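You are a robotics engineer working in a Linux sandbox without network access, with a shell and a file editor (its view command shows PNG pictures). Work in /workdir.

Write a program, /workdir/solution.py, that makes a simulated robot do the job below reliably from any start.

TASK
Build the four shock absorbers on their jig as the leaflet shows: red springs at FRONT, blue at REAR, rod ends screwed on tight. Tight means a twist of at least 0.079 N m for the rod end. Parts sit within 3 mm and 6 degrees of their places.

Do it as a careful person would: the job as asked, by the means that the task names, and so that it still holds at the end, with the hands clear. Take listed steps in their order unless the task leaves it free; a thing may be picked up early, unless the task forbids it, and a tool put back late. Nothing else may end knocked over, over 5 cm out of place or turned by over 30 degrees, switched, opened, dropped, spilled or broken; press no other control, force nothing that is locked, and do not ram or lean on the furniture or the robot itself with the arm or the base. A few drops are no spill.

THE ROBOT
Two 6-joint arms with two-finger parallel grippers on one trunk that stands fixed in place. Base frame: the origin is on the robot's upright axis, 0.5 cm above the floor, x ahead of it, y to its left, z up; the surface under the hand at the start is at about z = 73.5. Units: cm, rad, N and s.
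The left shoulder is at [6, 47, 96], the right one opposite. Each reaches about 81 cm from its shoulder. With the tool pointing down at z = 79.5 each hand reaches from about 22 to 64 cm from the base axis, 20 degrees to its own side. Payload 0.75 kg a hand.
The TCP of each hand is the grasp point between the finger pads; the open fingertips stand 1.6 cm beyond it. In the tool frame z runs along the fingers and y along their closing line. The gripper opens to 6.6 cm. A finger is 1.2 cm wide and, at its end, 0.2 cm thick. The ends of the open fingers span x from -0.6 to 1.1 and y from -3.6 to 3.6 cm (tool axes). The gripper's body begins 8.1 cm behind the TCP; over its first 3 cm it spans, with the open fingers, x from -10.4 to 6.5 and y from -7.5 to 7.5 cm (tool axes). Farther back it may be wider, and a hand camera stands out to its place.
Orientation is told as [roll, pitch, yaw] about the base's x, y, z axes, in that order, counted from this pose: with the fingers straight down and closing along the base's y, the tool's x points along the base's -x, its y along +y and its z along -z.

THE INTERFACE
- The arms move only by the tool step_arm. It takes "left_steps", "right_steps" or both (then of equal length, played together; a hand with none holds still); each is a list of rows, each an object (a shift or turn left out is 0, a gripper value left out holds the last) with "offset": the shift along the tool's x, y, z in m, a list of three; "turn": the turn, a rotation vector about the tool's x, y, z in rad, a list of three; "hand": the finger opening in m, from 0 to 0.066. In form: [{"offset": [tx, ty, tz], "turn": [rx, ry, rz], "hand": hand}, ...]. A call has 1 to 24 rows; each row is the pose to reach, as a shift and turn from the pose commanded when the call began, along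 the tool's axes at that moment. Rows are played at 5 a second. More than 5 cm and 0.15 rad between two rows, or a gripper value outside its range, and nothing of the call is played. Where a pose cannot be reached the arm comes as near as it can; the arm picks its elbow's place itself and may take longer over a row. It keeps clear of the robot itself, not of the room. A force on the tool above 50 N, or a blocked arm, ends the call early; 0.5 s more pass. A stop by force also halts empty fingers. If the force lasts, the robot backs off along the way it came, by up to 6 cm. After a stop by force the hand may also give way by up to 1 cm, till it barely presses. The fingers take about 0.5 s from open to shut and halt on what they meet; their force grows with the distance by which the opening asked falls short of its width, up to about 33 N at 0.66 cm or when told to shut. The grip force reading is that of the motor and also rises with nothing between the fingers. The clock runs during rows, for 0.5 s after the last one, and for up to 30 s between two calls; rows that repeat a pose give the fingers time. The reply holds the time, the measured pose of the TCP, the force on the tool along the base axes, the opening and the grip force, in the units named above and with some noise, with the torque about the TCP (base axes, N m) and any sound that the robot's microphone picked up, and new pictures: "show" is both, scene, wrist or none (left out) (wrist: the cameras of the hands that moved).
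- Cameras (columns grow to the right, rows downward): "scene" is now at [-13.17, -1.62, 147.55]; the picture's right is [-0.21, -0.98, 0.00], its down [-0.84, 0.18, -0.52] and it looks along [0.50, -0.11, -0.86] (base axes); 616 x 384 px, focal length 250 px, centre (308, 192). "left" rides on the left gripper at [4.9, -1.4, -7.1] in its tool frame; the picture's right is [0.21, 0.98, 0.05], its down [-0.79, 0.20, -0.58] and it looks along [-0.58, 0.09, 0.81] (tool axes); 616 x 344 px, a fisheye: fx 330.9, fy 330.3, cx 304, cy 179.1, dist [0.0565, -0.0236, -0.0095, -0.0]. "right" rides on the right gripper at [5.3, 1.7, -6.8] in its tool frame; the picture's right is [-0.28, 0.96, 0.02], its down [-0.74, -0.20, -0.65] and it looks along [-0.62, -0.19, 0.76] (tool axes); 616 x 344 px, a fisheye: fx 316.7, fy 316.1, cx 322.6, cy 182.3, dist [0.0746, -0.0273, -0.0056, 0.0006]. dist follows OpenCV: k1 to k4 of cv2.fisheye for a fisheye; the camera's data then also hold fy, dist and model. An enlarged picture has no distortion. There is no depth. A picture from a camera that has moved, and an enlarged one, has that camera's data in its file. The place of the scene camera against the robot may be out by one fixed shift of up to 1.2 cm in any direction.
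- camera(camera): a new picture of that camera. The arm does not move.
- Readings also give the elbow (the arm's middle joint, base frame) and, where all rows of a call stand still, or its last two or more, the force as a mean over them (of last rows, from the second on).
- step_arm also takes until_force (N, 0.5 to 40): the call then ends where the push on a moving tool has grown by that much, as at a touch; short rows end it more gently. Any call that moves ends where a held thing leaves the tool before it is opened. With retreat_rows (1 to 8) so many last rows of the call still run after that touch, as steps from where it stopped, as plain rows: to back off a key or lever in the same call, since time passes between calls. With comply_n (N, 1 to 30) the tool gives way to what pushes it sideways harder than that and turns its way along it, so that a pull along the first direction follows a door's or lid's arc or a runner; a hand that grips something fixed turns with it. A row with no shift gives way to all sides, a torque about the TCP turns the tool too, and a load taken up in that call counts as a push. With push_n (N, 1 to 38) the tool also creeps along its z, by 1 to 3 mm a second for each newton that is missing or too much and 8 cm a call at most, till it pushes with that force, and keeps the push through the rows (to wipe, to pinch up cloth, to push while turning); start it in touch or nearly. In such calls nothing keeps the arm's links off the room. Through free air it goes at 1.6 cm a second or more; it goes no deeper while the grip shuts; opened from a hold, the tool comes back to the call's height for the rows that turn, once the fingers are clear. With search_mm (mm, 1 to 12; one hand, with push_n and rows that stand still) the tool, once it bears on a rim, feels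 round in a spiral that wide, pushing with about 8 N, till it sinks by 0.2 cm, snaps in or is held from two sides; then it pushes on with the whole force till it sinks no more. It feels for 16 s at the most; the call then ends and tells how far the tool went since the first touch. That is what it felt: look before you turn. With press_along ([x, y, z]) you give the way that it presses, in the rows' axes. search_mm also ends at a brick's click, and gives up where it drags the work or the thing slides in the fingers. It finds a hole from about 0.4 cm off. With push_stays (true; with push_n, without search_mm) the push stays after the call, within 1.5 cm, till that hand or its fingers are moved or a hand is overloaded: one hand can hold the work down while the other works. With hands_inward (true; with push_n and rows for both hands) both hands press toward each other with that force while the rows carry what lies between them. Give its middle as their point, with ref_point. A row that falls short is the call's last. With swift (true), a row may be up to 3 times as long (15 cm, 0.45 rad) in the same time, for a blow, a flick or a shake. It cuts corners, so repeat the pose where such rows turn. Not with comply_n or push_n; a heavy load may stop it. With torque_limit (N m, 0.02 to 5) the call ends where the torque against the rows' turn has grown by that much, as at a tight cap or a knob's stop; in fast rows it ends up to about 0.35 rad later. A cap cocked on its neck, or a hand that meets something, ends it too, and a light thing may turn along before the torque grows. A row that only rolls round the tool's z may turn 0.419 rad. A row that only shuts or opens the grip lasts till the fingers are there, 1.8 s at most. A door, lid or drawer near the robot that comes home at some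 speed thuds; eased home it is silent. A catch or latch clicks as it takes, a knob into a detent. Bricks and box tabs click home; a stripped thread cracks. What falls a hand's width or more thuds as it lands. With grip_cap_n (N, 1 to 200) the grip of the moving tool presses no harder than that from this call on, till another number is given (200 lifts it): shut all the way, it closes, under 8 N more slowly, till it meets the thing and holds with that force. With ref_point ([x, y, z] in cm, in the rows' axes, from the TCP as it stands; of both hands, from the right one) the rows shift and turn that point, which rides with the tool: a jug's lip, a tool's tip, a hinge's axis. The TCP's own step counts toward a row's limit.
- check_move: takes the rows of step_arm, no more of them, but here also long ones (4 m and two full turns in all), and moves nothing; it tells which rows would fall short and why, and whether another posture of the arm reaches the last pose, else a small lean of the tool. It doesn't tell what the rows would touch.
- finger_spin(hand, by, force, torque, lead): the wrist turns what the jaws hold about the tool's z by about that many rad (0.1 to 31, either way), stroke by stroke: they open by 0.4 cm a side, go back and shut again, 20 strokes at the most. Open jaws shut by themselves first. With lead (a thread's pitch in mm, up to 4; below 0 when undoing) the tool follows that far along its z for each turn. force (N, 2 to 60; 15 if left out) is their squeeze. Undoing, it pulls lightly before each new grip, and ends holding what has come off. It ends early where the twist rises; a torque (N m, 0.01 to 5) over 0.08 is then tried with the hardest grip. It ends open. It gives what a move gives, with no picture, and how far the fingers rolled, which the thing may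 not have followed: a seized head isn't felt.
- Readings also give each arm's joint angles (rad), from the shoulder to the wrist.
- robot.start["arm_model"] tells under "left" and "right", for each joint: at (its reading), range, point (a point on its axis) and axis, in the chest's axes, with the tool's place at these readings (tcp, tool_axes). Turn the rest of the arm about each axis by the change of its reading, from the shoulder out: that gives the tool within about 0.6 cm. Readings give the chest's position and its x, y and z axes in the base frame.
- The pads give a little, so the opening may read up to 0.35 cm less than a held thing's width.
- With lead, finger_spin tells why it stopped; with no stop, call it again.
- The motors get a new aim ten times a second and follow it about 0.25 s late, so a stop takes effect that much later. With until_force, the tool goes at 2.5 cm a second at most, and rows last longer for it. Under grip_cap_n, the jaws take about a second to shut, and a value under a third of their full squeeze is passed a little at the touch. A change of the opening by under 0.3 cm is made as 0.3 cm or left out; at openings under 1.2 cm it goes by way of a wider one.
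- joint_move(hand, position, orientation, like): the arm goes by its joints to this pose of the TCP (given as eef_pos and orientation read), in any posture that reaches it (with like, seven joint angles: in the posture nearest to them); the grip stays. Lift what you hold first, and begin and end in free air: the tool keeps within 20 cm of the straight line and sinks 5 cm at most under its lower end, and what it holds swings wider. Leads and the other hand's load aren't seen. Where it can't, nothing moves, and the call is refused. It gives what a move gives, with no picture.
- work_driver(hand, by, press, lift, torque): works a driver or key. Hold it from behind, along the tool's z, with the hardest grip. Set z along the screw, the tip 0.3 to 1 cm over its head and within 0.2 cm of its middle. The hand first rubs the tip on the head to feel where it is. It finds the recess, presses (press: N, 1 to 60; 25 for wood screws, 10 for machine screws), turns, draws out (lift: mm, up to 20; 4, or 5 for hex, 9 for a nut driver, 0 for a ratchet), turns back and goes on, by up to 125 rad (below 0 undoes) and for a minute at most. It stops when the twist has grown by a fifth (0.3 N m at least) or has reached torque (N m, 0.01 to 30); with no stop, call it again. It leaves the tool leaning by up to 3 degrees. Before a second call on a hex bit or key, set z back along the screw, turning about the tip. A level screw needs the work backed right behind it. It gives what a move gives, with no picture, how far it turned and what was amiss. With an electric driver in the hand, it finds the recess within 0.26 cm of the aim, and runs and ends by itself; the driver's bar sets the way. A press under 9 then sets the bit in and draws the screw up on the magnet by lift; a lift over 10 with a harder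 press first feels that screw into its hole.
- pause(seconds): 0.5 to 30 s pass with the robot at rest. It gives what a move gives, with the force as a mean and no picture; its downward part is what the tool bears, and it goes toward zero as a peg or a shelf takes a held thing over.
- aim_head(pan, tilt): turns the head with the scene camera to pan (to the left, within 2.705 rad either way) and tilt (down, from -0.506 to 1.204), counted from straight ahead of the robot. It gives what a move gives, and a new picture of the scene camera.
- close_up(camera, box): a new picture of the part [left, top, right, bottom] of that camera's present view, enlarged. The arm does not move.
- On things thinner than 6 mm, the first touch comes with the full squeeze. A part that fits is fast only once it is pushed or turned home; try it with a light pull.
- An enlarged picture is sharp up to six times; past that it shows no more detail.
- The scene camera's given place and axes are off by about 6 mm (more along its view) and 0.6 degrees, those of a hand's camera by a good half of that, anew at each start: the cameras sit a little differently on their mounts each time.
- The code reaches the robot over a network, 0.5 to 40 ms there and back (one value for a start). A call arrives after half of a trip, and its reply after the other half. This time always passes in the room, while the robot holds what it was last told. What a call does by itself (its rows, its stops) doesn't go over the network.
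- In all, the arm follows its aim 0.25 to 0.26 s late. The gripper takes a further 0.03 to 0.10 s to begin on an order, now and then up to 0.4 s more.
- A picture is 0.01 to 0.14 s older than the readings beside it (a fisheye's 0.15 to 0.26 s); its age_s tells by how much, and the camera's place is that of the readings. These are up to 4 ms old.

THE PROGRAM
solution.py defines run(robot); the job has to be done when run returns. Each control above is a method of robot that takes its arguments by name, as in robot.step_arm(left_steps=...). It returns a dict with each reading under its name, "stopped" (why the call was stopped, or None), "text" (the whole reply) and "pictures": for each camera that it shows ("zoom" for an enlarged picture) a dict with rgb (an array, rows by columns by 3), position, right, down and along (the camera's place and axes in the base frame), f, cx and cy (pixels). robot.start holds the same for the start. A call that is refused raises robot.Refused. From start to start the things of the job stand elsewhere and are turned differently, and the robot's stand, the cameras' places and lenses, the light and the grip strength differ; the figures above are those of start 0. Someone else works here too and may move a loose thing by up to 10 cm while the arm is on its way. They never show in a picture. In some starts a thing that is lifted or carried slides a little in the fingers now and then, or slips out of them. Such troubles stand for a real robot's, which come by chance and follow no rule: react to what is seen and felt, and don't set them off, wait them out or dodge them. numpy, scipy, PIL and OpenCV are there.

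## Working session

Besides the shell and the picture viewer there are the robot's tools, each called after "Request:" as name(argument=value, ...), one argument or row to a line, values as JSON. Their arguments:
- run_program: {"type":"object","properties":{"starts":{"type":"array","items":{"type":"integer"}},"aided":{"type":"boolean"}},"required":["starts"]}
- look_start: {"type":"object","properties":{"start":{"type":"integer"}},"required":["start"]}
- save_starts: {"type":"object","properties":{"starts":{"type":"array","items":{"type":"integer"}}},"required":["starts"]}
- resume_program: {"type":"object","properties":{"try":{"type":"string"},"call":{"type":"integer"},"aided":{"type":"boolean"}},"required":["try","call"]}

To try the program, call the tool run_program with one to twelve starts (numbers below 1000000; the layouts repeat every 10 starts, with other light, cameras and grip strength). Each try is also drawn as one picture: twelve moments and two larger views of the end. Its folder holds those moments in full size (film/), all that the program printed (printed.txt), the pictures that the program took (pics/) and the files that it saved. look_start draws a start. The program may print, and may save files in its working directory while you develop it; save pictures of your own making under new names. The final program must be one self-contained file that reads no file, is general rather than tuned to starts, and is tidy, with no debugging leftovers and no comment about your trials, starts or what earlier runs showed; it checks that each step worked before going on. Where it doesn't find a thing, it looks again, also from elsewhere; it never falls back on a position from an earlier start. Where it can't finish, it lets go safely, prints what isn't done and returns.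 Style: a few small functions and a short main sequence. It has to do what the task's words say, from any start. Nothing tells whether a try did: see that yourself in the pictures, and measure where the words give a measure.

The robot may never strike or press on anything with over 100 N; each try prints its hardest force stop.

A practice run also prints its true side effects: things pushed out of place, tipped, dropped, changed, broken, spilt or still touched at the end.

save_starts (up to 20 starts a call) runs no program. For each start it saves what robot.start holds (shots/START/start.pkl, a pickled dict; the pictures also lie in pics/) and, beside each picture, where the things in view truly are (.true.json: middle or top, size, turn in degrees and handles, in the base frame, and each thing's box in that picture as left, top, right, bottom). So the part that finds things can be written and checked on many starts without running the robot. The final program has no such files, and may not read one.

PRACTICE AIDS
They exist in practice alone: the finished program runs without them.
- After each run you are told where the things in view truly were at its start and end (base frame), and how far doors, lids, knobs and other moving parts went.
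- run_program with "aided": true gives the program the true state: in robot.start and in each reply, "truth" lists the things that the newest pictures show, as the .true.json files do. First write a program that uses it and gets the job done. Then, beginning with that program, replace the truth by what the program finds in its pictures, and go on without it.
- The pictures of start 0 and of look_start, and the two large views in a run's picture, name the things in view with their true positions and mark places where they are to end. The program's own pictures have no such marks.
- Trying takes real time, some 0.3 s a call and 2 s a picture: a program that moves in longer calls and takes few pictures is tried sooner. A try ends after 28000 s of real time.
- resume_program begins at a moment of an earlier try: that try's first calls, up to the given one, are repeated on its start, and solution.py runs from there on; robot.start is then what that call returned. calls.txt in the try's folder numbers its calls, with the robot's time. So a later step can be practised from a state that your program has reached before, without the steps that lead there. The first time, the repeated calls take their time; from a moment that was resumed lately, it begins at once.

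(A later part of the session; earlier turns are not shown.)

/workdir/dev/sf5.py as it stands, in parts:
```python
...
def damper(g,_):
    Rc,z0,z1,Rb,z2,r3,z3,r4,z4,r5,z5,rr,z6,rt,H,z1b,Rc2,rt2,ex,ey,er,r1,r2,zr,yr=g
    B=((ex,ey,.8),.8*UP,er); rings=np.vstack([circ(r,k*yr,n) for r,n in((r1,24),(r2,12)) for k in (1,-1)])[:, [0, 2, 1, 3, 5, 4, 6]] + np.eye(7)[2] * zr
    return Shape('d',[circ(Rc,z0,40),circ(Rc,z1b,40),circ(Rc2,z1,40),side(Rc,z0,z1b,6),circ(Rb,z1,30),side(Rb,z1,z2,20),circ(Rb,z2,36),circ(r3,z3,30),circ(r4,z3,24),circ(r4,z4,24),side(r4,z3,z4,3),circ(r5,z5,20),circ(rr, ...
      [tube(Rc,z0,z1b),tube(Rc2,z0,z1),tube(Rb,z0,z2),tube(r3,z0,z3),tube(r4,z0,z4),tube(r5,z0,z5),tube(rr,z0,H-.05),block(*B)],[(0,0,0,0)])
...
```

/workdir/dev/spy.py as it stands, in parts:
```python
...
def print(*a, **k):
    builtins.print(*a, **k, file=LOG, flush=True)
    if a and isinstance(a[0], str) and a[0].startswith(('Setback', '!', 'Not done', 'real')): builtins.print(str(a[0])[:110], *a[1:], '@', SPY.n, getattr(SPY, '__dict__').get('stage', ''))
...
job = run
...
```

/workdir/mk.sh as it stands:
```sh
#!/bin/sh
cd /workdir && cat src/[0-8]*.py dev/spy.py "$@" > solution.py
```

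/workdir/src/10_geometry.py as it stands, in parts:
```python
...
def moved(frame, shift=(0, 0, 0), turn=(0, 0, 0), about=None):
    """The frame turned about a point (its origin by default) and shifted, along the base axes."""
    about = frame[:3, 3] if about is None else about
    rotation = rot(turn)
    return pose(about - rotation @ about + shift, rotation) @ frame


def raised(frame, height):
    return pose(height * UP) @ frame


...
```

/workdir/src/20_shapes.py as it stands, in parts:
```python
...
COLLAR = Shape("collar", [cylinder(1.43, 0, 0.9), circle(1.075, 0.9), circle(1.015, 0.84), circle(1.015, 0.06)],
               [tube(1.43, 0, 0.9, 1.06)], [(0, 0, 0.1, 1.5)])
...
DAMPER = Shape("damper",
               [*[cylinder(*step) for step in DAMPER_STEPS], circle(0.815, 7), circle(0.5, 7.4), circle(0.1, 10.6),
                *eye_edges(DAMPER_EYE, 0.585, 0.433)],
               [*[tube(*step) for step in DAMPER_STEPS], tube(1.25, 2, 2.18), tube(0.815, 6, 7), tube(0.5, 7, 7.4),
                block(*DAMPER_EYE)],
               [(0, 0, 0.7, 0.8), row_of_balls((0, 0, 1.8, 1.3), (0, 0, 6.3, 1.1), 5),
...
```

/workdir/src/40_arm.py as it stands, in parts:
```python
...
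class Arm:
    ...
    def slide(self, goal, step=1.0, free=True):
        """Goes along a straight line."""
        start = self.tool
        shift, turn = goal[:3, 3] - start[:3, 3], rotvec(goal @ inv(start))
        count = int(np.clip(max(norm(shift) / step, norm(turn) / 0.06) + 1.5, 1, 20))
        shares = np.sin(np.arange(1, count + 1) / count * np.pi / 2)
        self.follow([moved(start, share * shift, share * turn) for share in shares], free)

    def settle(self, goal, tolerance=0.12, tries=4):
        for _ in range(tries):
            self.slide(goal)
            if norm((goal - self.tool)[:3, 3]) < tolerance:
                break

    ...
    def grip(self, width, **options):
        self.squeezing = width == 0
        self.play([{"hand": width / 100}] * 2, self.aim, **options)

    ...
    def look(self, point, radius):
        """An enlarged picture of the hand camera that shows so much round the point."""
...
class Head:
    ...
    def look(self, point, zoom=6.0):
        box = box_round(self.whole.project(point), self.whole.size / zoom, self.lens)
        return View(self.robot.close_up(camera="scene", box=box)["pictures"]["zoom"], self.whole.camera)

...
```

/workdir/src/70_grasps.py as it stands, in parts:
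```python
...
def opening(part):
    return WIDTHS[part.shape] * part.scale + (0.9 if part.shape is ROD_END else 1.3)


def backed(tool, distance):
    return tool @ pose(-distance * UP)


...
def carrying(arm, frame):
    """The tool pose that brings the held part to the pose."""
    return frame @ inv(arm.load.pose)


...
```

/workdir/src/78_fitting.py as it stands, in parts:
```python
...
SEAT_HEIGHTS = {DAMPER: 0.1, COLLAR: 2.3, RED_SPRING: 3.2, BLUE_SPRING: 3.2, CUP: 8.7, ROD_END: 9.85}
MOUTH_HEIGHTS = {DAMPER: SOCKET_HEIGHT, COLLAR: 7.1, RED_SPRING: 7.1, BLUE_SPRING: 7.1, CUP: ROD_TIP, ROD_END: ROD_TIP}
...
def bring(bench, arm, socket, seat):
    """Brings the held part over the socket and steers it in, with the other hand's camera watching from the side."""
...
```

Request:
run_program(
  starts=[41,46,48,49],
  aided=true,
)

```text
start 41: the program ran to its end; ended at 935 s after 768 calls; force stops 0; side effects: sk collar3 is still touched; picture: runs/041_start41/film.png
truly, at the start (base frame, cm): damper middle [36.8, 17.1, 80.7], turned -158.0 degrees; preload collar middle [64.7, 6.8, 75.3], turned 127.0 degrees; red coil spring middle [56.0, 15.3, 77.7], turned -48.0 degrees; yellow spring cup middle [63.9, -39.0, 75.4], turned 142.0 degrees; damper middle [43.0, 17.9, 80.7], turned -122.0 degrees; preload collar middle [66.4, -24.6, 75.3], turned 149.0 degrees; red coil spring middle [62.2, 1.8, 77.7], turned -42.0 degrees; yellow spring cup middle [56.8, -37.3, 75.4], turned -12.0 degrees; damper middle [37.6, 10.9, 80.7], turned -22.0 degrees; preload collar middle [52.6, -41.0, 75.3], turned -19.0 degrees; blue coil spring middle [50.9, 28.7, 77.7], turned -145.0 degrees; yellow spring cup middle [72.1, -21.2, 75.4], turned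 -157.0 degrees; damper middle [43.8, 11.7, 80.7], turned 143.0 degrees; preload collar middle [65.0, -7.9, 75.3], turned -88.0 degrees; blue coil spring middle [52.3, 24.6, 77.7], turned -109.0 degrees; yellow spring cup middle [42.5, -10.2, 75.4], turned -178.0 degrees
truly, at the end (base frame, cm): damper middle [53.9, -17.0, 80.9], turned -88.0 degrees; red coil spring middle [56.0, 15.3, 77.7], turned -48.0 degrees; yellow spring cup middle [63.9, -39.0, 75.4], turned 142.0 degrees; damper middle [40.8, -33.5, 75.9], turned -173.0 degrees; red coil spring middle [62.2, 1.8, 77.7], turned -42.0 degrees; yellow spring cup middle [56.8, -37.3, 75.4], turned -12.0 degrees; damper middle [60.6, 9.1, 75.9], turned 16.0 degrees; blue coil spring middle [50.9, 28.7, 77.7], turned -145.0 degrees; damper middle [53.7, -10.2, 80.9], turned 92.0 degrees; preload collar middle [34.3, -2.5, 91.2], turned -92.0 degrees; blue coil spring middle [52.3, 24.6, 77.7], turned -109.0 degrees; yellow spring cup middle [42.5, -10.2, 75.4], turned -178.0 degrees; rod end middle [50.8, -22.2, 75.3], turned 88.0 degrees; rod end middle [45.6, -31.9, 77.0], turned -9.0 degrees; bleeding block middle [40.3, 14.4, 75.8], turned -82.0 degrees; peg strip middle [41.8, -27.3, 75.7], turned -41.0 degrees
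! gone 1 4 down @ 378 ready collar 1
! fine 2 11 @ 527 ready collar 2
Setback: the left arm cannot reach that far @ 563 ready collar 0
Setback: there is no place for the collar @ 575 damper 0 try 0
Setback: there is no place for the collar @ 577 damper 0 try 1
Setback: there is no place for the collar @ 579 damper 0 try 2
Setback: there is no place for the collar @ 581 damper 0 try 3
Setback: there is no place for the collar @ 583 damper 0 try 4
Setback: there is no place for the collar @ 585 damper 0 try 5
Setback: there is no place for the collar @ 587 damper 0 try 6
Setback: there is no place for the collar @ 589 damper 0 try 7
Setback: there is no place for the collar @ 590 damper 0 try 7
Setback: there is no place for the collar @ 595 damper 0 try 7
Setback: the collar is not where it was expected @ 606 collar 3 try 0
Setback: the collar is not where it was expected @ 630 collar 3 try 1
Setback: the collar is not where it was expected @ 654 collar 3 try 2
Setback: there is no place for the collar @ 666 collar 3 try 3
Setback: the collar is not where it was expected @ 683 collar 3 try 4
Setback: the collar is not where it was expected @ 707 collar 3 try 5
Setback: there is no place for the collar @ 719 collar 3 try 6
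Setback: the collar is not where it was expected @ 736 collar 3 try 7
Setback: there is no place for the collar @ 737 collar 3 try 7
Setback: there is no place for the collar @ 741 collar 3 try 7
Setback: there is no place for the collar @ 743 collar 3 try 7
Setback: there is no place for the collar @ 745 collar 3 try 7
Not done: shock absorber 1 from the front, from its damper on. @ 746 collar 3 try 7
Not done: shock absorber 4 from the front, from its collar on. @ 746 collar 3 try 7
! done @ 746 collar 3 try 7
real time 851 cpu 170 sim 935 @ 746 collar 3 try 7

start 46: the program ran to its end; ended at 1303 s after 1126 calls; force stops 1, the hardest at 50 N; side effects: none; picture: runs/041_start46/film.png
truly, at the start (base frame, cm): damper middle [44.5, 31.6, 79.3], turned -21.0 degrees; preload collar middle [61.3, -16.2, 74.1], turned 76.0 degrees; red coil spring middle [59.8, 36.1, 76.4], turned 154.0 degrees; yellow spring cup middle [41.9, -3.5, 74.2], turned -125.0 degrees; damper middle [48.6, 36.0, 79.3], turned -147.0 degrees; preload collar middle [54.5, -30.3, 74.1], turned -11.0 degrees; red coil spring middle [65.4, 21.3, 76.4], turned -118.0 degrees; yellow spring cup middle [60.8, 6.1, 74.2], turned 76.0 degrees; damper middle [48.9, 27.5, 79.3], turned -95.0 degrees; preload collar middle [61.4, -36.6, 74.1], turned 15.0 degrees; blue coil spring middle [66.4, 7.6, 76.4], turned -59.0 degrees; yellow spring cup middle [62.2, -7.3, 74.2], turned 71.0 degrees; damper middle [53.0, 31.9, 79.3], turned 63.0 degrees; preload collar middle [48.4, -40.5, 74.1], turned -66.0 degrees; blue coil spring middle [60.0, 17.3, 76.4], turned -104.0 degrees; yellow spring cup middle [32.7, -18.7, 74.2], turned 130.0 degrees
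truly, at the end (base frame, cm): damper middle [55.3, -7.2, 79.5], turned -88.0 degrees; preload collar middle [57.5, 18.6, 74.1], turned 105.0 degrees; red coil spring middle [52.4, 37.2, 76.4], turned 91.0 degrees; yellow spring cup middle [41.9, -3.5, 74.2], turned -125.0 degrees; damper middle [54.9, 5.9, 79.5], turned -88.0 degrees; preload collar middle [55.3, -7.2, 77.0], turned 78.0 degrees; red coil spring middle [65.7, 21.3, 76.4], turned -118.0 degrees; yellow spring cup middle [29.8, 4.0, 74.2], turned -44.0 degrees; damper middle [64.2, 10.3, 74.7], turned -173.0 degrees; preload collar middle [54.9, 5.9, 77.0], turned -29.0 degrees; blue coil spring middle [33.7, 0.0, 76.4], turned -179.0 degrees; yellow spring cup middle [65.7, -15.5, 74.2], turned 71.0 degrees; damper middle [55.3, 35.9, 74.7], turned -165.0 degrees; blue coil spring middle [61.6, 23.1, 74.9], turned 167.0 degrees; yellow spring cup middle [32.7, -18.7, 74.2], turned 130.0 degrees; rod end middle [42.0, -9.3, 74.2], turned -50.0 degrees
Setback: the blue spring is not where it was expected @ 77 damper 1 try 0
Setback: the cup is not where it was expected @ 124 damper 1 try 1
Setback: the right arm cannot reach that far @ 256 ready damper 2
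Setback: the left camera gets no view @ 432 ready damper 3
! fine 1 0 @ 529 ready collar 1
! gone 2 4 open @ 615 ready collar 2
Setback: the left arm was stopped: stopped in row 1 (left hand): the force on the tool passed its limit at 50  @ 747 ready collar 0
Setback: the collar is not where it was expected @ 774 collar 0 try 1
Setback: the damper is not where it was expected @ 809 damper 0 try 0
Setback: the damper is not where it was expected @ 829 damper 0 try 1
Setback: the damper is not where it was expected @ 850 damper 0 try 2
Setback: the damper is not where it was expected @ 870 damper 0 try 3
Setback: the damper is not where it was expected @ 889 damper 0 try 4
Setback: the damper is not where it was expected @ 910 damper 0 try 5
Setback: the damper is not where it was expected @ 930 damper 0 try 6
Setback: the damper is not where it was expected @ 951 damper 0 try 7
! fine 3 11 @ 1100 ready collar 3
Not done: shock absorber 1 from the front, from its damper on. @ 1109 ready collar 3
! done @ 1109 ready collar 3
real time 1165 cpu 230 sim 1303 @ 1109 ready collar 3

start 48: the program ran to its end; ended at 857 s after 689 calls; force stops 2, the hardest at 216 N; side effects: none; picture: runs/041_start48/film.png
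truly, at the start (base frame, cm): damper middle [43.0, 20.4, 80.3], turned 40.0 degrees; preload collar middle [62.5, -7.0, 75.0], turned 161.0 degrees; red coil spring middle [69.0, 23.3, 77.3], turned -162.0 degrees; damper middle [48.7, 22.5, 80.3], turned -147.0 degrees; preload collar middle [30.8, -16.2, 75.0], turned 91.0 degrees; red coil spring middle [62.1, 24.8, 77.3], turned -94.0 degrees; yellow spring cup middle [57.2, -10.5, 75.1], turned 0.0 degrees; damper middle [45.2, 14.7, 80.3], turned 143.0 degrees; preload collar middle [66.7, -23.5, 75.0], turned 61.0 degrees; blue coil spring middle [60.0, -1.7, 77.3], turned 5.0 degrees; yellow spring cup middle [36.7, -6.7, 75.1], turned 50.0 degrees; damper middle [50.8, 16.8, 80.3], turned -22.0 degrees; preload collar middle [66.7, -37.5, 75.0], turned -46.0 degrees; blue coil spring middle [66.5, 2.3, 77.3], turned -117.0 degrees; yellow spring cup middle [31.5, -5.7, 75.1], turned -26.0 degrees; rod end middle [47.7, -40.2, 76.0], turned 149.0 degrees
truly, at the end (base frame, cm): damper middle [50.5, 3.1, 80.4], turned -95.0 degrees; preload collar middle [46.0, -25.6, 75.9], turned 142.0 degrees; red coil spring middle [69.0, 23.3, 77.3], turned -162.0 degrees; yellow spring cup middle [61.0, -39.8, 75.1], turned 77.0 degrees; damper middle [49.9, -3.5, 80.4], turned -95.0 degrees; preload collar middle [50.1, -3.5, 82.0], turned 170.0 degrees; red coil spring middle [62.1, 24.8, 77.3], turned -94.0 degrees; yellow spring cup middle [30.0, 4.1, 75.1], turned -75.0 degrees; damper middle [49.4, -10.2, 80.4], turned 85.0 degrees; blue coil spring middle [33.8, -0.1, 77.3], turned 5.0 degrees; yellow spring cup middle [36.7, -6.7, 75.1], turned 50.0 degrees; damper middle [44.5, -27.6, 75.6], turned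 -10.0 degrees; preload collar middle [49.4, -10.2, 77.9], turned 8.0 degrees; blue coil spring middle [66.5, 2.3, 77.3], turned -117.0 degrees; yellow spring cup middle [31.5, -5.7, 75.1], turned -26.0 degrees; rod end middle [48.6, -30.3, 76.7], turned 53.0 degrees
! fine 1 11 @ 515 ready collar 1
Setback: the right arm was stopped: stopped in row 1 (right hand): the force on the tool passed its limit at 2 @ 563 ready collar 2
Setback: the right arm was stopped: stopped in row 1 (right hand): the force on the tool passed its limit at 5 @ 612 ready collar 0
! gone 3 1 open @ 665 ready collar 3
! done @ 679 ready collar 3
real time 793 cpu 157 sim 857 @ 679 ready collar 3

start 49: the program ran to its end; ended at 697 s after 585 calls; force stops 0; side effects: sk collar2 on the floor; picture: runs/041_start49/film.png
truly, at the start (base frame, cm): damper middle [42.5, 29.2, 79.2], turned -36.0 degrees; preload collar middle [34.5, -35.6, 73.6], turned -155.0 degrees; red coil spring middle [71.9, 17.6, 76.1], turned 79.0 degrees; yellow spring cup middle [39.5, 1.7, 73.8], turned 130.0 degrees; damper middle [48.3, 26.7, 79.2], turned -113.0 degrees; preload collar middle [37.5, -4.7, 73.6], turned -65.0 degrees; red coil spring middle [56.3, 18.0, 76.1], turned -113.0 degrees; yellow spring cup middle [56.8, -42.1, 73.8], turned 103.0 degrees; damper middle [39.9, 23.3, 79.2], turned -6.0 degrees; preload collar middle [60.1, -33.8, 73.6], turned 158.0 degrees; blue coil spring middle [56.8, 6.8, 76.1], turned -19.0 degrees; yellow spring cup middle [57.1, -14.7, 73.8], turned -171.0 degrees; damper middle [45.8, 20.8, 79.2], turned -5.0 degrees; preload collar middle [37.6, -14.1, 73.6], turned -85.0 degrees; blue coil spring middle [62.7, 43.0, 76.1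], turned -112.0 degrees; yellow spring cup middle [62.0, -21.5, 73.8], turned 153.0 degrees
truly, at the end (base frame, cm): damper middle [56.2, 12.2, 74.3], turned 0.0 degrees; preload collar middle [55.4, 1.1, 74.6], turned 66.0 degrees; red coil spring middle [71.9, 17.6, 76.1], turned 79.0 degrees; yellow spring cup middle [39.0, 1.4, 73.8], turned 132.0 degrees; damper middle [40.7, 4.9, 74.3], turned 27.0 degrees; preload collar middle [41.6, 2.6, 74.6], turned 23.0 degrees; red coil spring middle [55.1, 19.0, 76.1], turned -146.0 degrees; yellow spring cup middle [56.8, -42.1, 73.8], turned 103.0 degrees; damper middle [62.3, 47.9, 74.3], turned -70.0 degrees; blue coil spring middle [30.8, 0.5, 76.1], turned -19.0 degrees; yellow spring cup middle [57.1, -14.7, 73.8], turned -171.0 degrees; damper middle [42.9, 15.3, 74.9], turned 173.0 degrees; preload collar middle [42.5, 13.8, 74.7], turned 162.0 degrees; blue coil spring middle [59.0, 55.5, 74.5], turned 148.0 degrees; yellow spring cup middle [62.0, -21.5, 73.8], turned 153.0 degrees; rod end middle [44.5, -17.2, 73.7], turned 141.0 degrees
! gone 1 1 open @ 400 ready collar 1
! gone 2 3 open @ 473 ready collar 2
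! gone 0 0 open @ 515 ready collar 0
! gone 3 1 open @ 564 ready collar 3
! done @ 578 ready collar 3
real time 678 cpu 150 sim 697 @ 578 ready collar 3
```

```bash
cd /workdir/runs; for s in 49 48 46 41; do echo == $s; grep -E "^[0-9]+ (down|open|back)|^! |stopped" 041_start$s/log.txt | grep -B4 -E "gone|stopped" | grep -v raise | cut -c1-210; done
```

```text
== 49
0 open [-0.11  0.08  0.2 ] [-9.7, 11.6, 4.5] [('damp', [50.2, 3.4, 79.4], 0), ('prel', [50.1, 3.5, 76.7], 0)] 390
0 back [-1.72  0.57  3.83] [11.9, -14.8, -5.4] [('damp', [50.2, 3.4, 79.4], 0), ('prel', [50.1, 3.5, 76.7], 0)] 392
1 down [ 0.14 -0.18  0.72] [-1.7, -1.0, 7.7] [('damp', [50.4, 3.1, 79.5], 4), ('prel', [50.4, 3.2, 77.7], 1)] 398
1 open [ 0.08 -0.13  0.34] [-8.3, 9.0, 3.1] [] 400
! gone 1 1 open
--
2 open [-0.   -0.06  0.4 ] [-9.0, -10.7, 4.2] [('damp', [50.1, -3.6, 79.4], 0), ('prel', [50.1, -3.6, 76.7], 0)] 463
2 back [-1.86  0.08  4.12] [11.6, 14.6, -5.8] [('damp', [50.1, -3.6, 79.4], 0), ('prel', [50.1, -3.6, 76.7], 0)] 465
3 down [0.07 0.03 0.5 ] [-2.6, -3.0, 4.5] [('damp', [50.1, -3.5, 79.4], 1), ('prel', [50.1, -3.5, 77.3], 0)] 471
3 open [0.12 0.16 0.52] [1.5, 2.3, 3.0] [] 473
! gone 2 3 open
0 down [-0.01 -0.02  0.39] [-1.2, 0.4, 4.9] [('damp', [50.2, 10.6, 79.4], 2), ('prel', [50.2, 10.5, 77.2], 0)] 513
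0 open [-0.03  0.12  0.3 ] [-6.3, 4.2, 4.2] [] 515
! gone 0 0 open
--
0 open [0.18 0.03 0.43] [-0.8, -0.6, 3.8] [('damp', [50.0, -10.6, 79.4], 0), ('prel', [50.0, -10.6, 76.7], 0)] 555
0 back [-0.63 -1.4   4.22] [9.1, 7.1, -6.1] [('damp', [50.0, -10.6, 79.4], 0), ('prel', [50.0, -10.6, 76.7], 0)] 557
1 down [ 0.07 -0.03  0.46] [-2.1, -0.5, 3.6] [('damp', [50.1, -10.5, 79.4], 1), ('prel', [50.1, -10.5, 77.3], 0)] 562
1 open [ 0.06 -0.02  0.45] [-0.5, 0.3, 4.1] [] 564
! gone 3 1 open
== 48
0 back [-1.62 -0.33  4.08] [10.2, 10.7, -6.1] [('damp', [49.4, -10.2, 80.4], 0), ('prel', [49.4, -10.2, 77.9], 0)] 551
1 down [-0.1  -0.18  0.35] [0.1, 0.2, 4.0] [('damp', [49.1, -10.4, 80.5], 5), ('prel', [49.2, -10.3, 78.3], 1)] 556
1 open [-0.1  -0.2   0.35] [-3.0, -3.6, -0.2] [('damp', [49.0, -11.4, 80.9], 17), ('prel', [49.2, -10.8, 78.5], 17)] 558
1 back [-1.85 -0.42  4.09] [10.4, 10.3, -5.3] [('damp', [49.4, -10.1, 80.4], 0), ('prel', [49.4, -10.1, 77.9], 0)] 560
Setback: the right arm was stopped: stopped in row 1 (right hand): the force on the tool passed its limit at 216 N (the readings are from after the stop); the commanded pose is now the measured one
<run_path>.Setback: the right arm was stopped: stopped in row 1 (right hand): the force on the tool passed its limit at 216 N (the readings are from after the stop); the commanded pose is now the measured one
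0 down [-0.05  0.05  0.33] [0.8, 3.5, 3.7] [('damp', [50.4, 3.0, 80.5], 0), ('prel', [50.4, 3.0, 78.3], 0)] 605
0 open [-0.06  0.06  0.33] [-1.1, -2.1, -0.3] [('damp', [50.4, 3.1, 80.4], 0), ('prel', [50.4, 3.1, 77.9], 0)] 607
0 back [-2.67 -0.39  3.32] [11.4, 15.7, -6.9] [('damp', [50.4, 3.1, 80.4], 0), ('prel', [50.4, 3.1, 77.9], 0)] 609
Setback: the right arm was stopped: stopped in row 1 (right hand): the force on the tool passed its limit at 50 N (the readings are from after the stop); the commanded pose is now the measured one
<run_path>.Setback: the right arm was stopped: stopped in row 1 (right hand): the force on the tool passed its limit at 50 N (the readings are from after the stop); the commanded pose is now the measured one
--
0 open [ 0.12 -0.03  0.41] [-1.8, 0.3, -1.0] [('prel', [48.9, -16.8, 77.9], 0), ('damp', [48.9, -16.8, 80.4], 0)] 656
0 back [-1.24 -1.64  3.79] [9.0, 5.7, -7.4] [('prel', [48.9, -16.8, 77.9], 0), ('damp', [48.9, -16.8, 80.4], 0)] 658
1 down [-0.04 -0.2   0.5 ] [-0.1, -1.3, 4.1] [('prel', [48.8, -17.0, 78.5], 0), ('damp', [48.7, -17.1, 80.5], 5)] 663
1 open [-0.04 -0.24  0.49] [-2.5, -1.4, -0.1] [] 665
! gone 3 1 open
== 46
3 open [0.22 0.24 1.06] [1.2, 0.3, -0.5] [('prel', [55.0, -0.6, 77.0], 0), ('damp', [55.1, -0.6, 79.5], 0)] 605
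3 back [-2.31 -0.58  3.98] [9.0, 11.0, -5.7] [('prel', [55.0, -0.6, 77.0], 0), ('damp', [55.1, -0.6, 79.5], 0)] 607
4 down [0.12 0.21 0.45] [-12.5, -14.9, 4.7] [('prel', [55.2, -0.5, 77.6], 0), ('damp', [55.2, -0.3, 79.6], 3)] 613
4 open [0.16 0.24 0.5 ] [-12.0, -15.8, 4.5] [] 615
! gone 2 4 open
--
5 back [-1.07  1.23  4.06] [13.6, -8.5, -5.9] [('damp', [54.7, 12.5, 79.5], 0), ('prel', [54.7, 12.5, 77.0], 0)] 735
6 down [-0.19 -0.07  0.48] [3.9, -2.4, 4.0] [('damp', [54.2, 12.5, 79.6], 5), ('prel', [54.4, 12.5, 77.5], 0)] 740
6 open [-0.35 -0.03  0.18] [-0.6, 1.3, 3.4] [('damp', [54.6, 12.5, 79.5], 0), ('prel', [54.6, 12.5, 77.0], 0)] 742
6 back [-1.59  1.22  3.77] [12.5, -9.1, -5.7] [('damp', [54.6, 12.5, 79.5], 0), ('prel', [54.6, 12.5, 77.0], 0)] 744
Setback: the left arm was stopped: stopped in row 1 (left hand): the force on the tool passed its limit at 50 N (the readings are from after the stop); the commanded pose is now the measured one
<run_path>.Setback: the left arm was stopped: stopped in row 1 (left hand): the force on the tool passed its limit at 50 N (the readings are from after the stop); the commanded pose is now the measured one
== 41
3 down [-0.2   0.01  0.26] [-5.7, -7.9, 3.7] [('damp', [53.0, -3.4, 81.0], 5), ('prel', [53.2, -3.4, 78.6], 0)] 368
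3 open [-0.09 -0.    0.3 ] [-4.2, -6.2, 3.7] [('damp', [53.4, -3.3, 80.9], 0), ('prel', [53.4, -3.3, 78.3], 0)] 370
3 back [-2.33 -0.69  3.58] [11.3, 13.9, -4.5] [('damp', [53.4, -3.3, 80.9], 0), ('prel', [53.4, -3.3, 78.3], 0)] 372
4 down [0.02 0.08 0.34] [0.0, 1.1, 4.1] [] 378
! gone 1 4 down
```

```bash
cd /workdir/runs; for s in 48 46 41; do echo == $s; grep -E "^[0-9]+ (down)|^! " 041_start$s/log.txt | cut -c1-150 | head -22; done
```

```text
== 48
0 down [ 0.01 -0.04  0.44] [0.6, 0.3, 4.9] [('damp', [49.9, -3.7, 80.5], 2), ('prel', [49.9, -3.6, 78.7], 0)] 410
1 down [-0.05 -0.13  0.31] [-3.0, -3.3, 4.4] [('damp', [50.0, -3.9, 80.5], 5), ('prel', [49.9, -3.7, 78.2], 0)] 419
2 down [ 0.08 -0.1   0.22] [-4.8, -7.6, 3.7] [('damp', [50.1, -3.8, 80.5], 5), ('prel', [50.0, -3.7, 78.3], 0)] 429
3 down [-0.13 -0.02  0.11] [-10.1, -12.0, 2.6] [('damp', [49.8, -3.6, 80.5], 1), ('prel', [49.8, -3.6, 78.2], 0)] 438
4 down [ 0.11 -0.02  0.43] [1.9, 2.6, 4.2] [('damp', [50.2, -3.6, 80.5], 4), ('prel', [50.1, -3.6, 78.5], 3)] 447
5 down [0.02 0.05 0.34] [-4.1, -3.7, 3.9] [('damp', [49.9, -3.5, 80.4], 0), ('prel', [49.9, -3.5, 78.3], 1)] 456
6 down [-0.04 -0.06  0.38] [2.5, 1.9, 4.4] [('damp', [49.8, -3.8, 80.5], 3), ('prel', [49.8, -3.7, 78.4], 1)] 465
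7 down [-0.06 -0.03  0.25] [-2.9, -4.4, 4.4] [('damp', [49.7, -3.7, 80.5], 4), ('prel', [49.8, -3.6, 78.2], 0)] 474
8 down [-0.   -0.12  0.38] [0.1, -0.1, 3.7] [('damp', [49.8, -3.9, 80.5], 5), ('prel', [49.8, -3.7, 78.4], 0)] 483
9 down [-0.07 -0.18  0.33] [-7.5, -8.8, 3.7] [('damp', [49.9, -3.9, 80.5], 6), ('prel', [49.9, -3.8, 78.4], 3)] 492
10 down [-0.05 -0.1   0.35] [-1.6, -1.0, 4.4] [('damp', [49.8, -3.9, 80.5], 4), ('prel', [49.9, -3.7, 78.3], 0)] 501
11 down [0.71 0.48 3.77] [-20.5, -22.8, 24.5] [('damp', [50.4, -3.2, 80.6], 8), ('prel', [50.8, -3.1, 82.1], 28)] 511
! fine 1 11
0 down [-0.   -0.08  0.4 ] [-1.7, -1.9, 3.7] [('damp', [49.4, -10.2, 80.4], 0), ('prel', [49.4, -10.2, 78.3], 0)] 547
1 down [-0.1  -0.18  0.35] [0.1, 0.2, 4.0] [('damp', [49.1, -10.4, 80.5], 5), ('prel', [49.2, -10.3, 78.3], 1)] 556
0 down [-0.05  0.05  0.33] [0.8, 3.5, 3.7] [('damp', [50.4, 3.0, 80.5], 0), ('prel', [50.4, 3.0, 78.3], 0)] 605
0 down [ 0.13 -0.02  0.44] [-2.2, -3.0, 4.9] [('prel', [48.9, -16.7, 78.4], 0), ('damp', [48.9, -16.7, 80.5], 0)] 654
1 down [-0.04 -0.2   0.5 ] [-0.1, -1.3, 4.1] [('prel', [48.8, -17.0, 78.5], 0), ('damp', [48.7, -17.1, 80.5], 5)] 663
! gone 3 1 open
! done
== 46
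0 down [0.   0.06 3.07] [2.1, 2.5, 2.9] [('damp', [54.9, 5.9, 79.5], 0), ('prel', [54.9, 5.9, 79.9], 0)] 525
! fine 1 0
0 down [0.22 0.23 0.95] [-5.5, -5.4, 4.5] [('prel', [55.4, -0.4, 78.0], 1), ('damp', [55.5, -0.3, 79.6], 7)] 573
1 down [0.42 0.25 0.93] [-2.6, -4.6, 4.2] [('prel', [55.3, -0.5, 78.5], 9), ('damp', [55.4, -0.4, 79.6], 4)] 583
2 down [0.78 0.82 4.01] [-13.3, -15.2, 20.5] [('prel', [55.9, 0.2, 81.6], 7), ('damp', [55.5, -0.3, 79.6], 7)] 593
3 down [0.21 0.25 1.06] [-15.1, -17.2, 9.2] [('prel', [55.6, -0.3, 82.0], 37), ('damp', [55.3, -0.4, 80.5], 0)] 603
4 down [0.12 0.21 0.45] [-12.5, -14.9, 4.7] [('prel', [55.2, -0.5, 77.6], 0), ('damp', [55.2, -0.3, 79.6], 3)] 613
! gone 2 4 open
0 down [-0.03  0.07  0.42] [2.8, -2.3, 3.8] [('damp', [54.6, 12.5, 79.5], 0), ('prel', [54.6, 12.5, 77.9], 0)] 684
1 down [0.02 0.1  0.48] [2.8, -2.0, 4.6] [('damp', [54.7, 12.6, 79.5], 0), ('prel', [54.7, 12.6, 77.7], 0)] 694
2 down [-0.1   0.01  0.25] [-4.8, 2.6, 3.5] [('damp', [54.5, 12.5, 79.5], 2), ('prel', [54.5, 12.5, 77.2], 1)] 703
3 down [0.01 0.03 0.44] [-3.3, 3.8, 4.0] [('damp', [54.6, 12.5, 79.5], 0), ('prel', [54.7, 12.5, 77.5], 0)] 712
4 down [-0.08  0.03  0.43] [3.0, -2.3, 4.3] [('damp', [54.5, 12.6, 79.5], 1), ('prel', [54.6, 12.5, 77.6], 4)] 722
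5 down [0.19 0.09 0.56] [-5.1, 1.8, 4.2] [('damp', [54.8, 12.7, 79.6], 3), ('prel', [54.8, 12.7, 77.7], 1)] 731
6 down [-0.19 -0.07  0.48] [3.9, -2.4, 4.0] [('damp', [54.2, 12.5, 79.6], 5), ('prel', [54.4, 12.5, 77.5], 0)] 740
0 down [-0.1  -0.09  0.12] [-11.6, -8.5, 3.5] [('damp', [55.1, -7.3, 79.5], 2), ('prel', [55.2, -7.3, 77.1], 0)] 990
1 down [0.18 0.07 0.55] [-3.3, -1.8, 5.2] [('damp', [55.7, -7.0, 79.6], 5), ('prel', [55.5, -7.1, 77.6], 0)] 999
2 down [-0.04  0.12  0.22] [-10.2, -7.6, 4.9] [('damp', [55.1, -7.1, 79.5], 3), ('prel', [55.2, -7.1, 77.1], 1)] 1009
3 down [0.09 0.15 0.44] [-2.4, -1.1, 4.1] [('damp', [55.3, -7.1, 79.5], 1), ('prel', [55.3, -7.1, 78.1], 0)] 1019
4 down [-0.01 -0.1   0.5 ] [4.8, 3.7, 3.5] [('damp', [55.3, -7.3, 79.5], 1), ('prel', [55.3, -7.3, 77.6], 0)] 1029
5 down [0.1  0.06 0.48] [0.0, 0.4, 3.4] [('damp', [55.3, -7.2, 79.5], 0), ('prel', [55.3, -7.1, 77.5], 1)] 1039
6 down [-0.07 -0.02  0.52] [-2.7, -2.2, 4.3] [('damp', [54.9, -7.3, 79.6], 5), ('prel', [55.1, -7.3, 77.6], 1)] 1048
== 41
0 down [0.06 0.05 0.41] [-0.4, 0.9, 3.3] [('damp', [53.5, -3.3, 80.9], 1), ('prel', [53.5, -3.3, 78.7], 0)] 338
1 down [-0.07 -0.18  0.32] [-8.9, -9.3, 4.8] [('damp', [53.3, -3.7, 81.0], 5), ('prel', [53.4, -3.5, 78.8], 0)] 348
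2 down [0.19 0.2  0.48] [1.8, 3.5, 4.7] [('damp', [53.7, -3.1, 81.0], 4), ('prel', [53.6, -3.2, 78.8], 0)] 358
3 down [-0.2   0.01  0.26] [-5.7, -7.9, 3.7] [('damp', [53.0, -3.4, 81.0], 5), ('prel', [53.2, -3.4, 78.6], 0)] 368
4 down [0.02 0.08 0.34] [0.0, 1.1, 4.1] [] 378
! gone 1 4 down
0 down [-0.04 -0.04  0.24] [-2.0, -0.9, 4.5] [('prel', [53.5, -10.2, 78.6], 0), ('damp', [53.3, -10.2, 81.0], 4)] 419
1 down [-0.13  0.07  0.32] [-4.5, -3.4, 3.4] [('prel', [53.5, -10.1, 78.8], 0), ('damp', [53.4, -10.1, 81.0], 3)] 429
2 down [0.01 0.02 0.42] [1.9, 1.0, 3.5] [('prel', [53.7, -10.1, 78.8], 1), ('damp', [53.7, -10.1, 80.9], 0)] 438
3 down [-0.   -0.04  0.53] [2.7, 2.0, 3.6] [('prel', [53.7, -10.2, 79.4], 5), ('damp', [53.7, -10.2, 80.9], 1)] 448
4 down [-0.03 -0.11  0.3 ] [-0.2, -0.4, 3.7] [('prel', [53.6, -10.2, 78.6], 0), ('damp', [53.7, -10.2, 80.9], 0)] 457
5 down [-0.09 -0.08  0.3 ] [0.0, 0.0, 3.8] [('prel', [53.7, -10.2, 78.7], 2), ('damp', [53.6, -10.2, 80.9], 0)] 467
6 down [0.21 0.18 0.71] [-0.9, -0.8, 6.8] [('prel', [53.8, -10.0, 79.1], 0), ('damp', [53.9, -9.9, 81.0], 4)] 476
7 down [-0.22 -0.16  0.41] [2.3, 1.7, 4.3] [('prel', [53.4, -10.3, 78.8], 0), ('damp', [53.3, -10.4, 81.0], 5)] 486
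8 down [ 0.01 -0.06  0.39] [3.1, 2.8, 3.8] [('prel', [53.6, -10.2, 78.8], 0), ('damp', [53.6, -10.2, 80.9], 0)] 495
9 down [0.04 0.06 0.39] [1.8, 0.6, 4.0] [('prel', [53.6, -10.1, 78.8], 0), ('damp', [53.6, -10.1, 80.9], 0)] 505
10 down [ 0.03 -0.12  0.02] [-4.5, -3.0, 3.5] [('prel', [53.6, -10.3, 78.4], 1), ('damp', [53.6, -10.3, 80.9], 2)] 514
11 down [-0.13  0.13  0.28] [-8.1, -6.4, 3.8] [('prel', [53.5, -10.0, 78.7], 0), ('damp', [53.3, -9.9, 81.0], 5)] 523
! fine 2 11
! done
```

```bash
cd /workdir/dev; cat > m7.py <<'EOF'
LIMIT=1500; IDLE=200
STEPS = [(DAMPER, 1), (COLLAR, 1), (DAMPER, 3), (COLLAR, 3)]
rng = np.random.default_rng(1)
def bring_forward(bench): pass
def fit(bench, arm, socket, seat, slide, _fit=fit):
    if seat.shape is not COLLAR: return _fit(bench, arm, socket, seat, slide)
    other = bench.other(arm); damper = bench.stacks[socket][0]
    mouth = bring(bench, arm, socket, seat)
    home = carrying(arm, raised(mouth, (SEAT_HEIGHTS[COLLAR] - MOUTH_HEIGHTS[COLLAR]) * bench.scale))
    arm.load = None; bench.stacks[socket].append(seat)
    def gone(stage, k):
        other.look(damper.middle, 7)
        near = [t for t in SPY.truth if norm((t['centre'] - damper.middle)[:2]) < 2]
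        print(k, stage, (arm.tool - home)[:3, 3], arm.reply[arm.side + '_force'], [(t['name'][:4], t['centre'], t.get('tilt'), t['yaw']) for t in near], SPY.n)
        if any(t['name'] == 'damper' for t in near): return False
        print('! gone', socket, k, stage)
        return True
    try:
        for k in range(25):
            side = np.r_[rng.normal(0, .07, 2), 0] * (k > 0)
            if k:
                arm.slide(raised(home, .5), .5, free=False); arm.settle(raised(home, -.05), .1, 2); arm.grip(0); arm.slide(raised(home, 2), 1, free=False)
            arm.slide(moved(raised(home, - .25), side), .5, free=False)
            if gone('down', k): break
            arm.grip(opening(seat))
            if gone('open', k): break
        else: print('! fine', socket, k)
    except Setback as e: print('! stop', k, e)
    arm.grip(opening(seat)); arm.slide(backed(arm.tool, 3), 1.5)
def main(robot):
    job(robot); print('! done')
EOF
cd ..; ./mk.sh dev/m7.py
```

```text
(no output)
```

Request:
run_program(
  starts=[49,48,46,41],
  aided=true,
)

```text
start 49: the program ran to its end; ended at 481 s after 416 calls; force stops 0; side effects: none; picture: runs/042_start49/film.png
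truly, at the start (base frame, cm): damper middle [42.5, 29.2, 79.2], turned -36.0 degrees; preload collar middle [34.5, -35.6, 73.6], turned -155.0 degrees; red coil spring middle [71.9, 17.6, 76.1], turned 79.0 degrees; yellow spring cup middle [39.5, 1.7, 73.8], turned 130.0 degrees; damper middle [48.3, 26.7, 79.2], turned -113.0 degrees; preload collar middle [37.5, -4.7, 73.6], turned -65.0 degrees; red coil spring middle [56.3, 18.0, 76.1], turned -113.0 degrees; yellow spring cup middle [56.8, -42.1, 73.8], turned 103.0 degrees; damper middle [39.9, 23.3, 79.2], turned -6.0 degrees; preload collar middle [60.1, -33.8, 73.6], turned 158.0 degrees; blue coil spring middle [56.8, 6.8, 76.1], turned -19.0 degrees; yellow spring cup middle [57.1, -14.7, 73.8], turned -171.0 degrees; damper middle [45.8, 20.8, 79.2], turned -5.0 degrees; preload collar middle [37.6, -14.1, 73.6], turned -85.0 degrees; blue coil spring middle [62.7, 43.0, 76.1], turned -112.0 degrees; yellow spring cup middle [62.0, -21.5, 73.8], turned 153.0 degrees
truly, at the end (base frame, cm): damper middle [58.5, -2.7, 74.3], turned 37.0 degrees; red coil spring middle [71.9, 17.6, 76.1], turned 79.0 degrees; yellow spring cup middle [39.5, 1.7, 73.8], turned 130.0 degrees; damper middle [48.3, 26.7, 79.2], turned -113.0 degrees; preload collar middle [59.1, 4.1, 74.6], turned 48.0 degrees; red coil spring middle [56.3, 18.0, 76.1], turned -113.0 degrees; yellow spring cup middle [56.8, -42.1, 73.8], turned 103.0 degrees; damper middle [39.9, 23.4, 79.2], turned -7.0 degrees; preload collar middle [60.1, -33.8, 73.6], turned 158.0 degrees; blue coil spring middle [57.2, 7.6, 76.1], turned -13.0 degrees; yellow spring cup middle [57.1, -14.7, 73.8], turned -171.0 degrees; damper middle [60.4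, 1.8, 74.3], turned -148.0 degrees; preload collar middle [37.6, -14.1, 73.6], turned -85.0 degrees; blue coil spring middle [62.7, 43.0, 76.1], turned -112.0 degrees; yellow spring cup middle [62.0, -21.5, 73.8], turned 153.0 degrees; rod end middle [34.8, -19.1, 73.7], turned 137.0 degrees
! gone 1 4 open @ 210 ready collar 1
! gone 3 11 open @ 402 ready collar 3
! done @ 414 ready collar 3
real time 450 cpu 88 sim 481 @ 414 ready collar 3

start 48: the program ran to its end; ended at 721 s after 603 calls; force stops 0; side effects: none; picture: runs/042_start48/film.png
truly, at the start (base frame, cm): damper middle [43.0, 20.4, 80.3], turned 40.0 degrees; preload collar middle [62.5, -7.0, 75.0], turned 161.0 degrees; red coil spring middle [69.0, 23.3, 77.3], turned -162.0 degrees; damper middle [48.7, 22.5, 80.3], turned -147.0 degrees; preload collar middle [30.8, -16.2, 75.0], turned 91.0 degrees; red coil spring middle [62.1, 24.8, 77.3], turned -94.0 degrees; yellow spring cup middle [57.2, -10.5, 75.1], turned 0.0 degrees; damper middle [45.2, 14.7, 80.3], turned 143.0 degrees; preload collar middle [66.7, -23.5, 75.0], turned 61.0 degrees; blue coil spring middle [60.0, -1.7, 77.3], turned 5.0 degrees; yellow spring cup middle [36.7, -6.7, 75.1], turned 50.0 degrees; damper middle [50.8, 16.8, 80.3], turned -22.0 degrees; preload collar middle [66.7, -37.5, 75.0], turned -46.0 degrees; blue coil spring middle [66.5, 2.3, 77.3], turned -117.0 degrees; yellow spring cup middle [31.5, -5.7, 75.1], turned -26.0 degrees; rod end middle [47.7, -40.2, 76.0], turned 149.0 degrees
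truly, at the end (base frame, cm): damper middle [43.0, 20.4, 80.3], turned 40.0 degrees; red coil spring middle [69.0, 23.3, 77.3], turned -162.0 degrees; yellow spring cup middle [61.0, -39.8, 75.1], turned 77.0 degrees; damper middle [48.9, -16.8, 80.4], turned 85.0 degrees; preload collar middle [58.6, 4.3, 75.9], turned -73.0 degrees; red coil spring middle [62.1, 24.8, 77.3], turned -94.0 degrees; damper middle [61.0, 5.3, 75.6], turned 111.0 degrees; blue coil spring middle [60.0, -1.7, 77.3], turned 5.0 degrees; yellow spring cup middle [36.7, -6.7, 75.1], turned 50.0 degrees; damper middle [50.8, 16.8, 80.3], turned -22.0 degrees; preload collar middle [48.9, -16.8, 77.9], turned -139.0 degrees; blue coil spring middle [66.5, 2.3, 77.3], turned -117.0 degrees; yellow spring cup middle [31.5, -5.7, 75.1], turned -26.0 degrees; rod end middle [48.6, -30.3, 76.7], turned 53.0 degrees; rod end middle [50.1, -34.1, 76.0], turned -162.0 degrees; rod end middle [47.7, -40.2, 76.0], turned 149.0 degrees
! gone 1 15 open @ 287 ready collar 1
! fine 3 24 @ 586 ready collar 3
! done @ 597 ready collar 3
real time 640 cpu 89 sim 721 @ 597 ready collar 3

start 46: the program ran to its end; ended at 461 s after 393 calls; force stops 0; side effects: none; picture: runs/042_start46/film.png
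truly, at the start (base frame, cm): damper middle [44.5, 31.6, 79.3], turned -21.0 degrees; preload collar middle [61.3, -16.2, 74.1], turned 76.0 degrees; red coil spring middle [59.8, 36.1, 76.4], turned 154.0 degrees; yellow spring cup middle [41.9, -3.5, 74.2], turned -125.0 degrees; damper middle [48.6, 36.0, 79.3], turned -147.0 degrees; preload collar middle [54.5, -30.3, 74.1], turned -11.0 degrees; red coil spring middle [65.4, 21.3, 76.4], turned -118.0 degrees; yellow spring cup middle [60.8, 6.1, 74.2], turned 76.0 degrees; damper middle [48.9, 27.5, 79.3], turned -95.0 degrees; preload collar middle [61.4, -36.6, 74.1], turned 15.0 degrees; blue coil spring middle [66.4, 7.6, 76.4], turned -59.0 degrees; yellow spring cup middle [62.2, -7.3, 74.2], turned 71.0 degrees; damper middle [53.0, 31.9, 79.3], turned 63.0 degrees; preload collar middle [48.4, -40.5, 74.1], turned -66.0 degrees; blue coil spring middle [60.0, 17.3, 76.4], turned -104.0 degrees; yellow spring cup middle [32.7, -18.7, 74.2], turned 130.0 degrees
truly, at the end (base frame, cm): damper middle [44.5, 31.6, 79.3], turned -21.0 degrees; preload collar middle [46.4, 3.4, 75.0], turned 162.0 degrees; red coil spring middle [59.8, 36.1, 76.4], turned 154.0 degrees; yellow spring cup middle [41.9, -3.5, 74.2], turned -125.0 degrees; damper middle [45.7, 1.0, 74.7], turned -18.0 degrees; preload collar middle [54.5, -30.3, 74.1], turned -11.0 degrees; red coil spring middle [65.4, 21.3, 76.4], turned -118.0 degrees; damper middle [48.9, 27.5, 79.3], turned -95.0 degrees; preload collar middle [65.5, -31.1, 74.1], turned 14.0 degrees; blue coil spring middle [66.4, 7.6, 76.4], turned -59.0 degrees; yellow spring cup middle [62.2, -7.3, 74.2], turned 71.0 degrees; damper middle [45.0, -5.6,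 74.7], turned -83.0 degrees; blue coil spring middle [60.0, 17.3, 76.4], turned -104.0 degrees; yellow spring cup middle [32.7, -18.7, 74.2], turned 130.0 degrees; rod end middle [42.0, -9.3, 74.2], turned -50.0 degrees; rod end middle [49.4, -13.6, 75.7], turned 88.0 degrees
Setback: the collar is not where it was expected @ 137 collar 1 try 0
! gone 1 0 open @ 199 ready collar 1
! gone 3 6 open @ 376 ready collar 3
! done @ 388 ready collar 3
real time 429 cpu 93 sim 461 @ 388 ready collar 3

start 41: the program ran to its end; ended at 682 s after 613 calls; force stops 0; side effects: none; picture: runs/042_start41/film.png
truly, at the start (base frame, cm): damper middle [36.8, 17.1, 80.7], turned -158.0 degrees; preload collar middle [64.7, 6.8, 75.3], turned 127.0 degrees; red coil spring middle [56.0, 15.3, 77.7], turned -48.0 degrees; yellow spring cup middle [63.9, -39.0, 75.4], turned 142.0 degrees; damper middle [43.0, 17.9, 80.7], turned -122.0 degrees; preload collar middle [66.4, -24.6, 75.3], turned 149.0 degrees; red coil spring middle [62.2, 1.8, 77.7], turned -42.0 degrees; yellow spring cup middle [56.8, -37.3, 75.4], turned -12.0 degrees; damper middle [37.6, 10.9, 80.7], turned -22.0 degrees; preload collar middle [52.6, -41.0, 75.3], turned -19.0 degrees; blue coil spring middle [50.9, 28.7, 77.7], turned -145.0 degrees; yellow spring cup middle [72.1, -21.2, 75.4], turned -157.0 degrees; damper middle [43.8, 11.7, 80.7], turned 143.0 degrees; preload collar middle [65.0, -7.9, 75.3], turned -88.0 degrees; blue coil spring middle [52.3, 24.6, 77.7], turned -109.0 degrees; yellow spring cup middle [42.5, -10.2, 75.4], turned -178.0 degrees
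truly, at the end (base frame, cm): damper middle [36.8, 17.2, 80.7], turned -157.0 degrees; red coil spring middle [56.0, 15.3, 77.7], turned -48.0 degrees; yellow spring cup middle [63.9, -39.0, 75.4], turned 142.0 degrees; damper middle [43.0, 18.0, 80.7], turned -121.0 degrees; preload collar middle [46.2, -18.7, 76.2], turned -39.0 degrees; red coil spring middle [62.2, 1.8, 77.7], turned -42.0 degrees; yellow spring cup middle [56.8, -37.3, 75.4], turned -12.0 degrees; damper middle [53.5, -3.3, 80.9], turned 92.0 degrees; blue coil spring middle [50.9, 28.7, 77.7], turned -145.0 degrees; damper middle [44.9, -20.6, 76.0], turned -23.0 degrees; blue coil spring middle [52.3, 24.6, 77.7], turned -109.0 degrees; yellow spring cup middle [42.5, -10.2, 75.4], turned -178.0 degrees; rod end middle [49.7, -23.7, 75.3], turned 60.0 degrees; rod end middle [45.5, -31.9, 77.0], turned -9.0 degrees; lower gear case middle [47.0, -61.6, 77.1], turned -139.0 degrees; grey cell frame middle [54.7, 71.8, 75.6], turned -88.0 degrees
Setback: the collar is not where it was expected @ 153 collar 1 try 0
! fine 1 24 @ 413 ready collar 1
! gone 3 12 open @ 598 ready collar 3
! done @ 609 ready collar 3
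real time 612 cpu 86 sim 682 @ 609 ready collar 3
```

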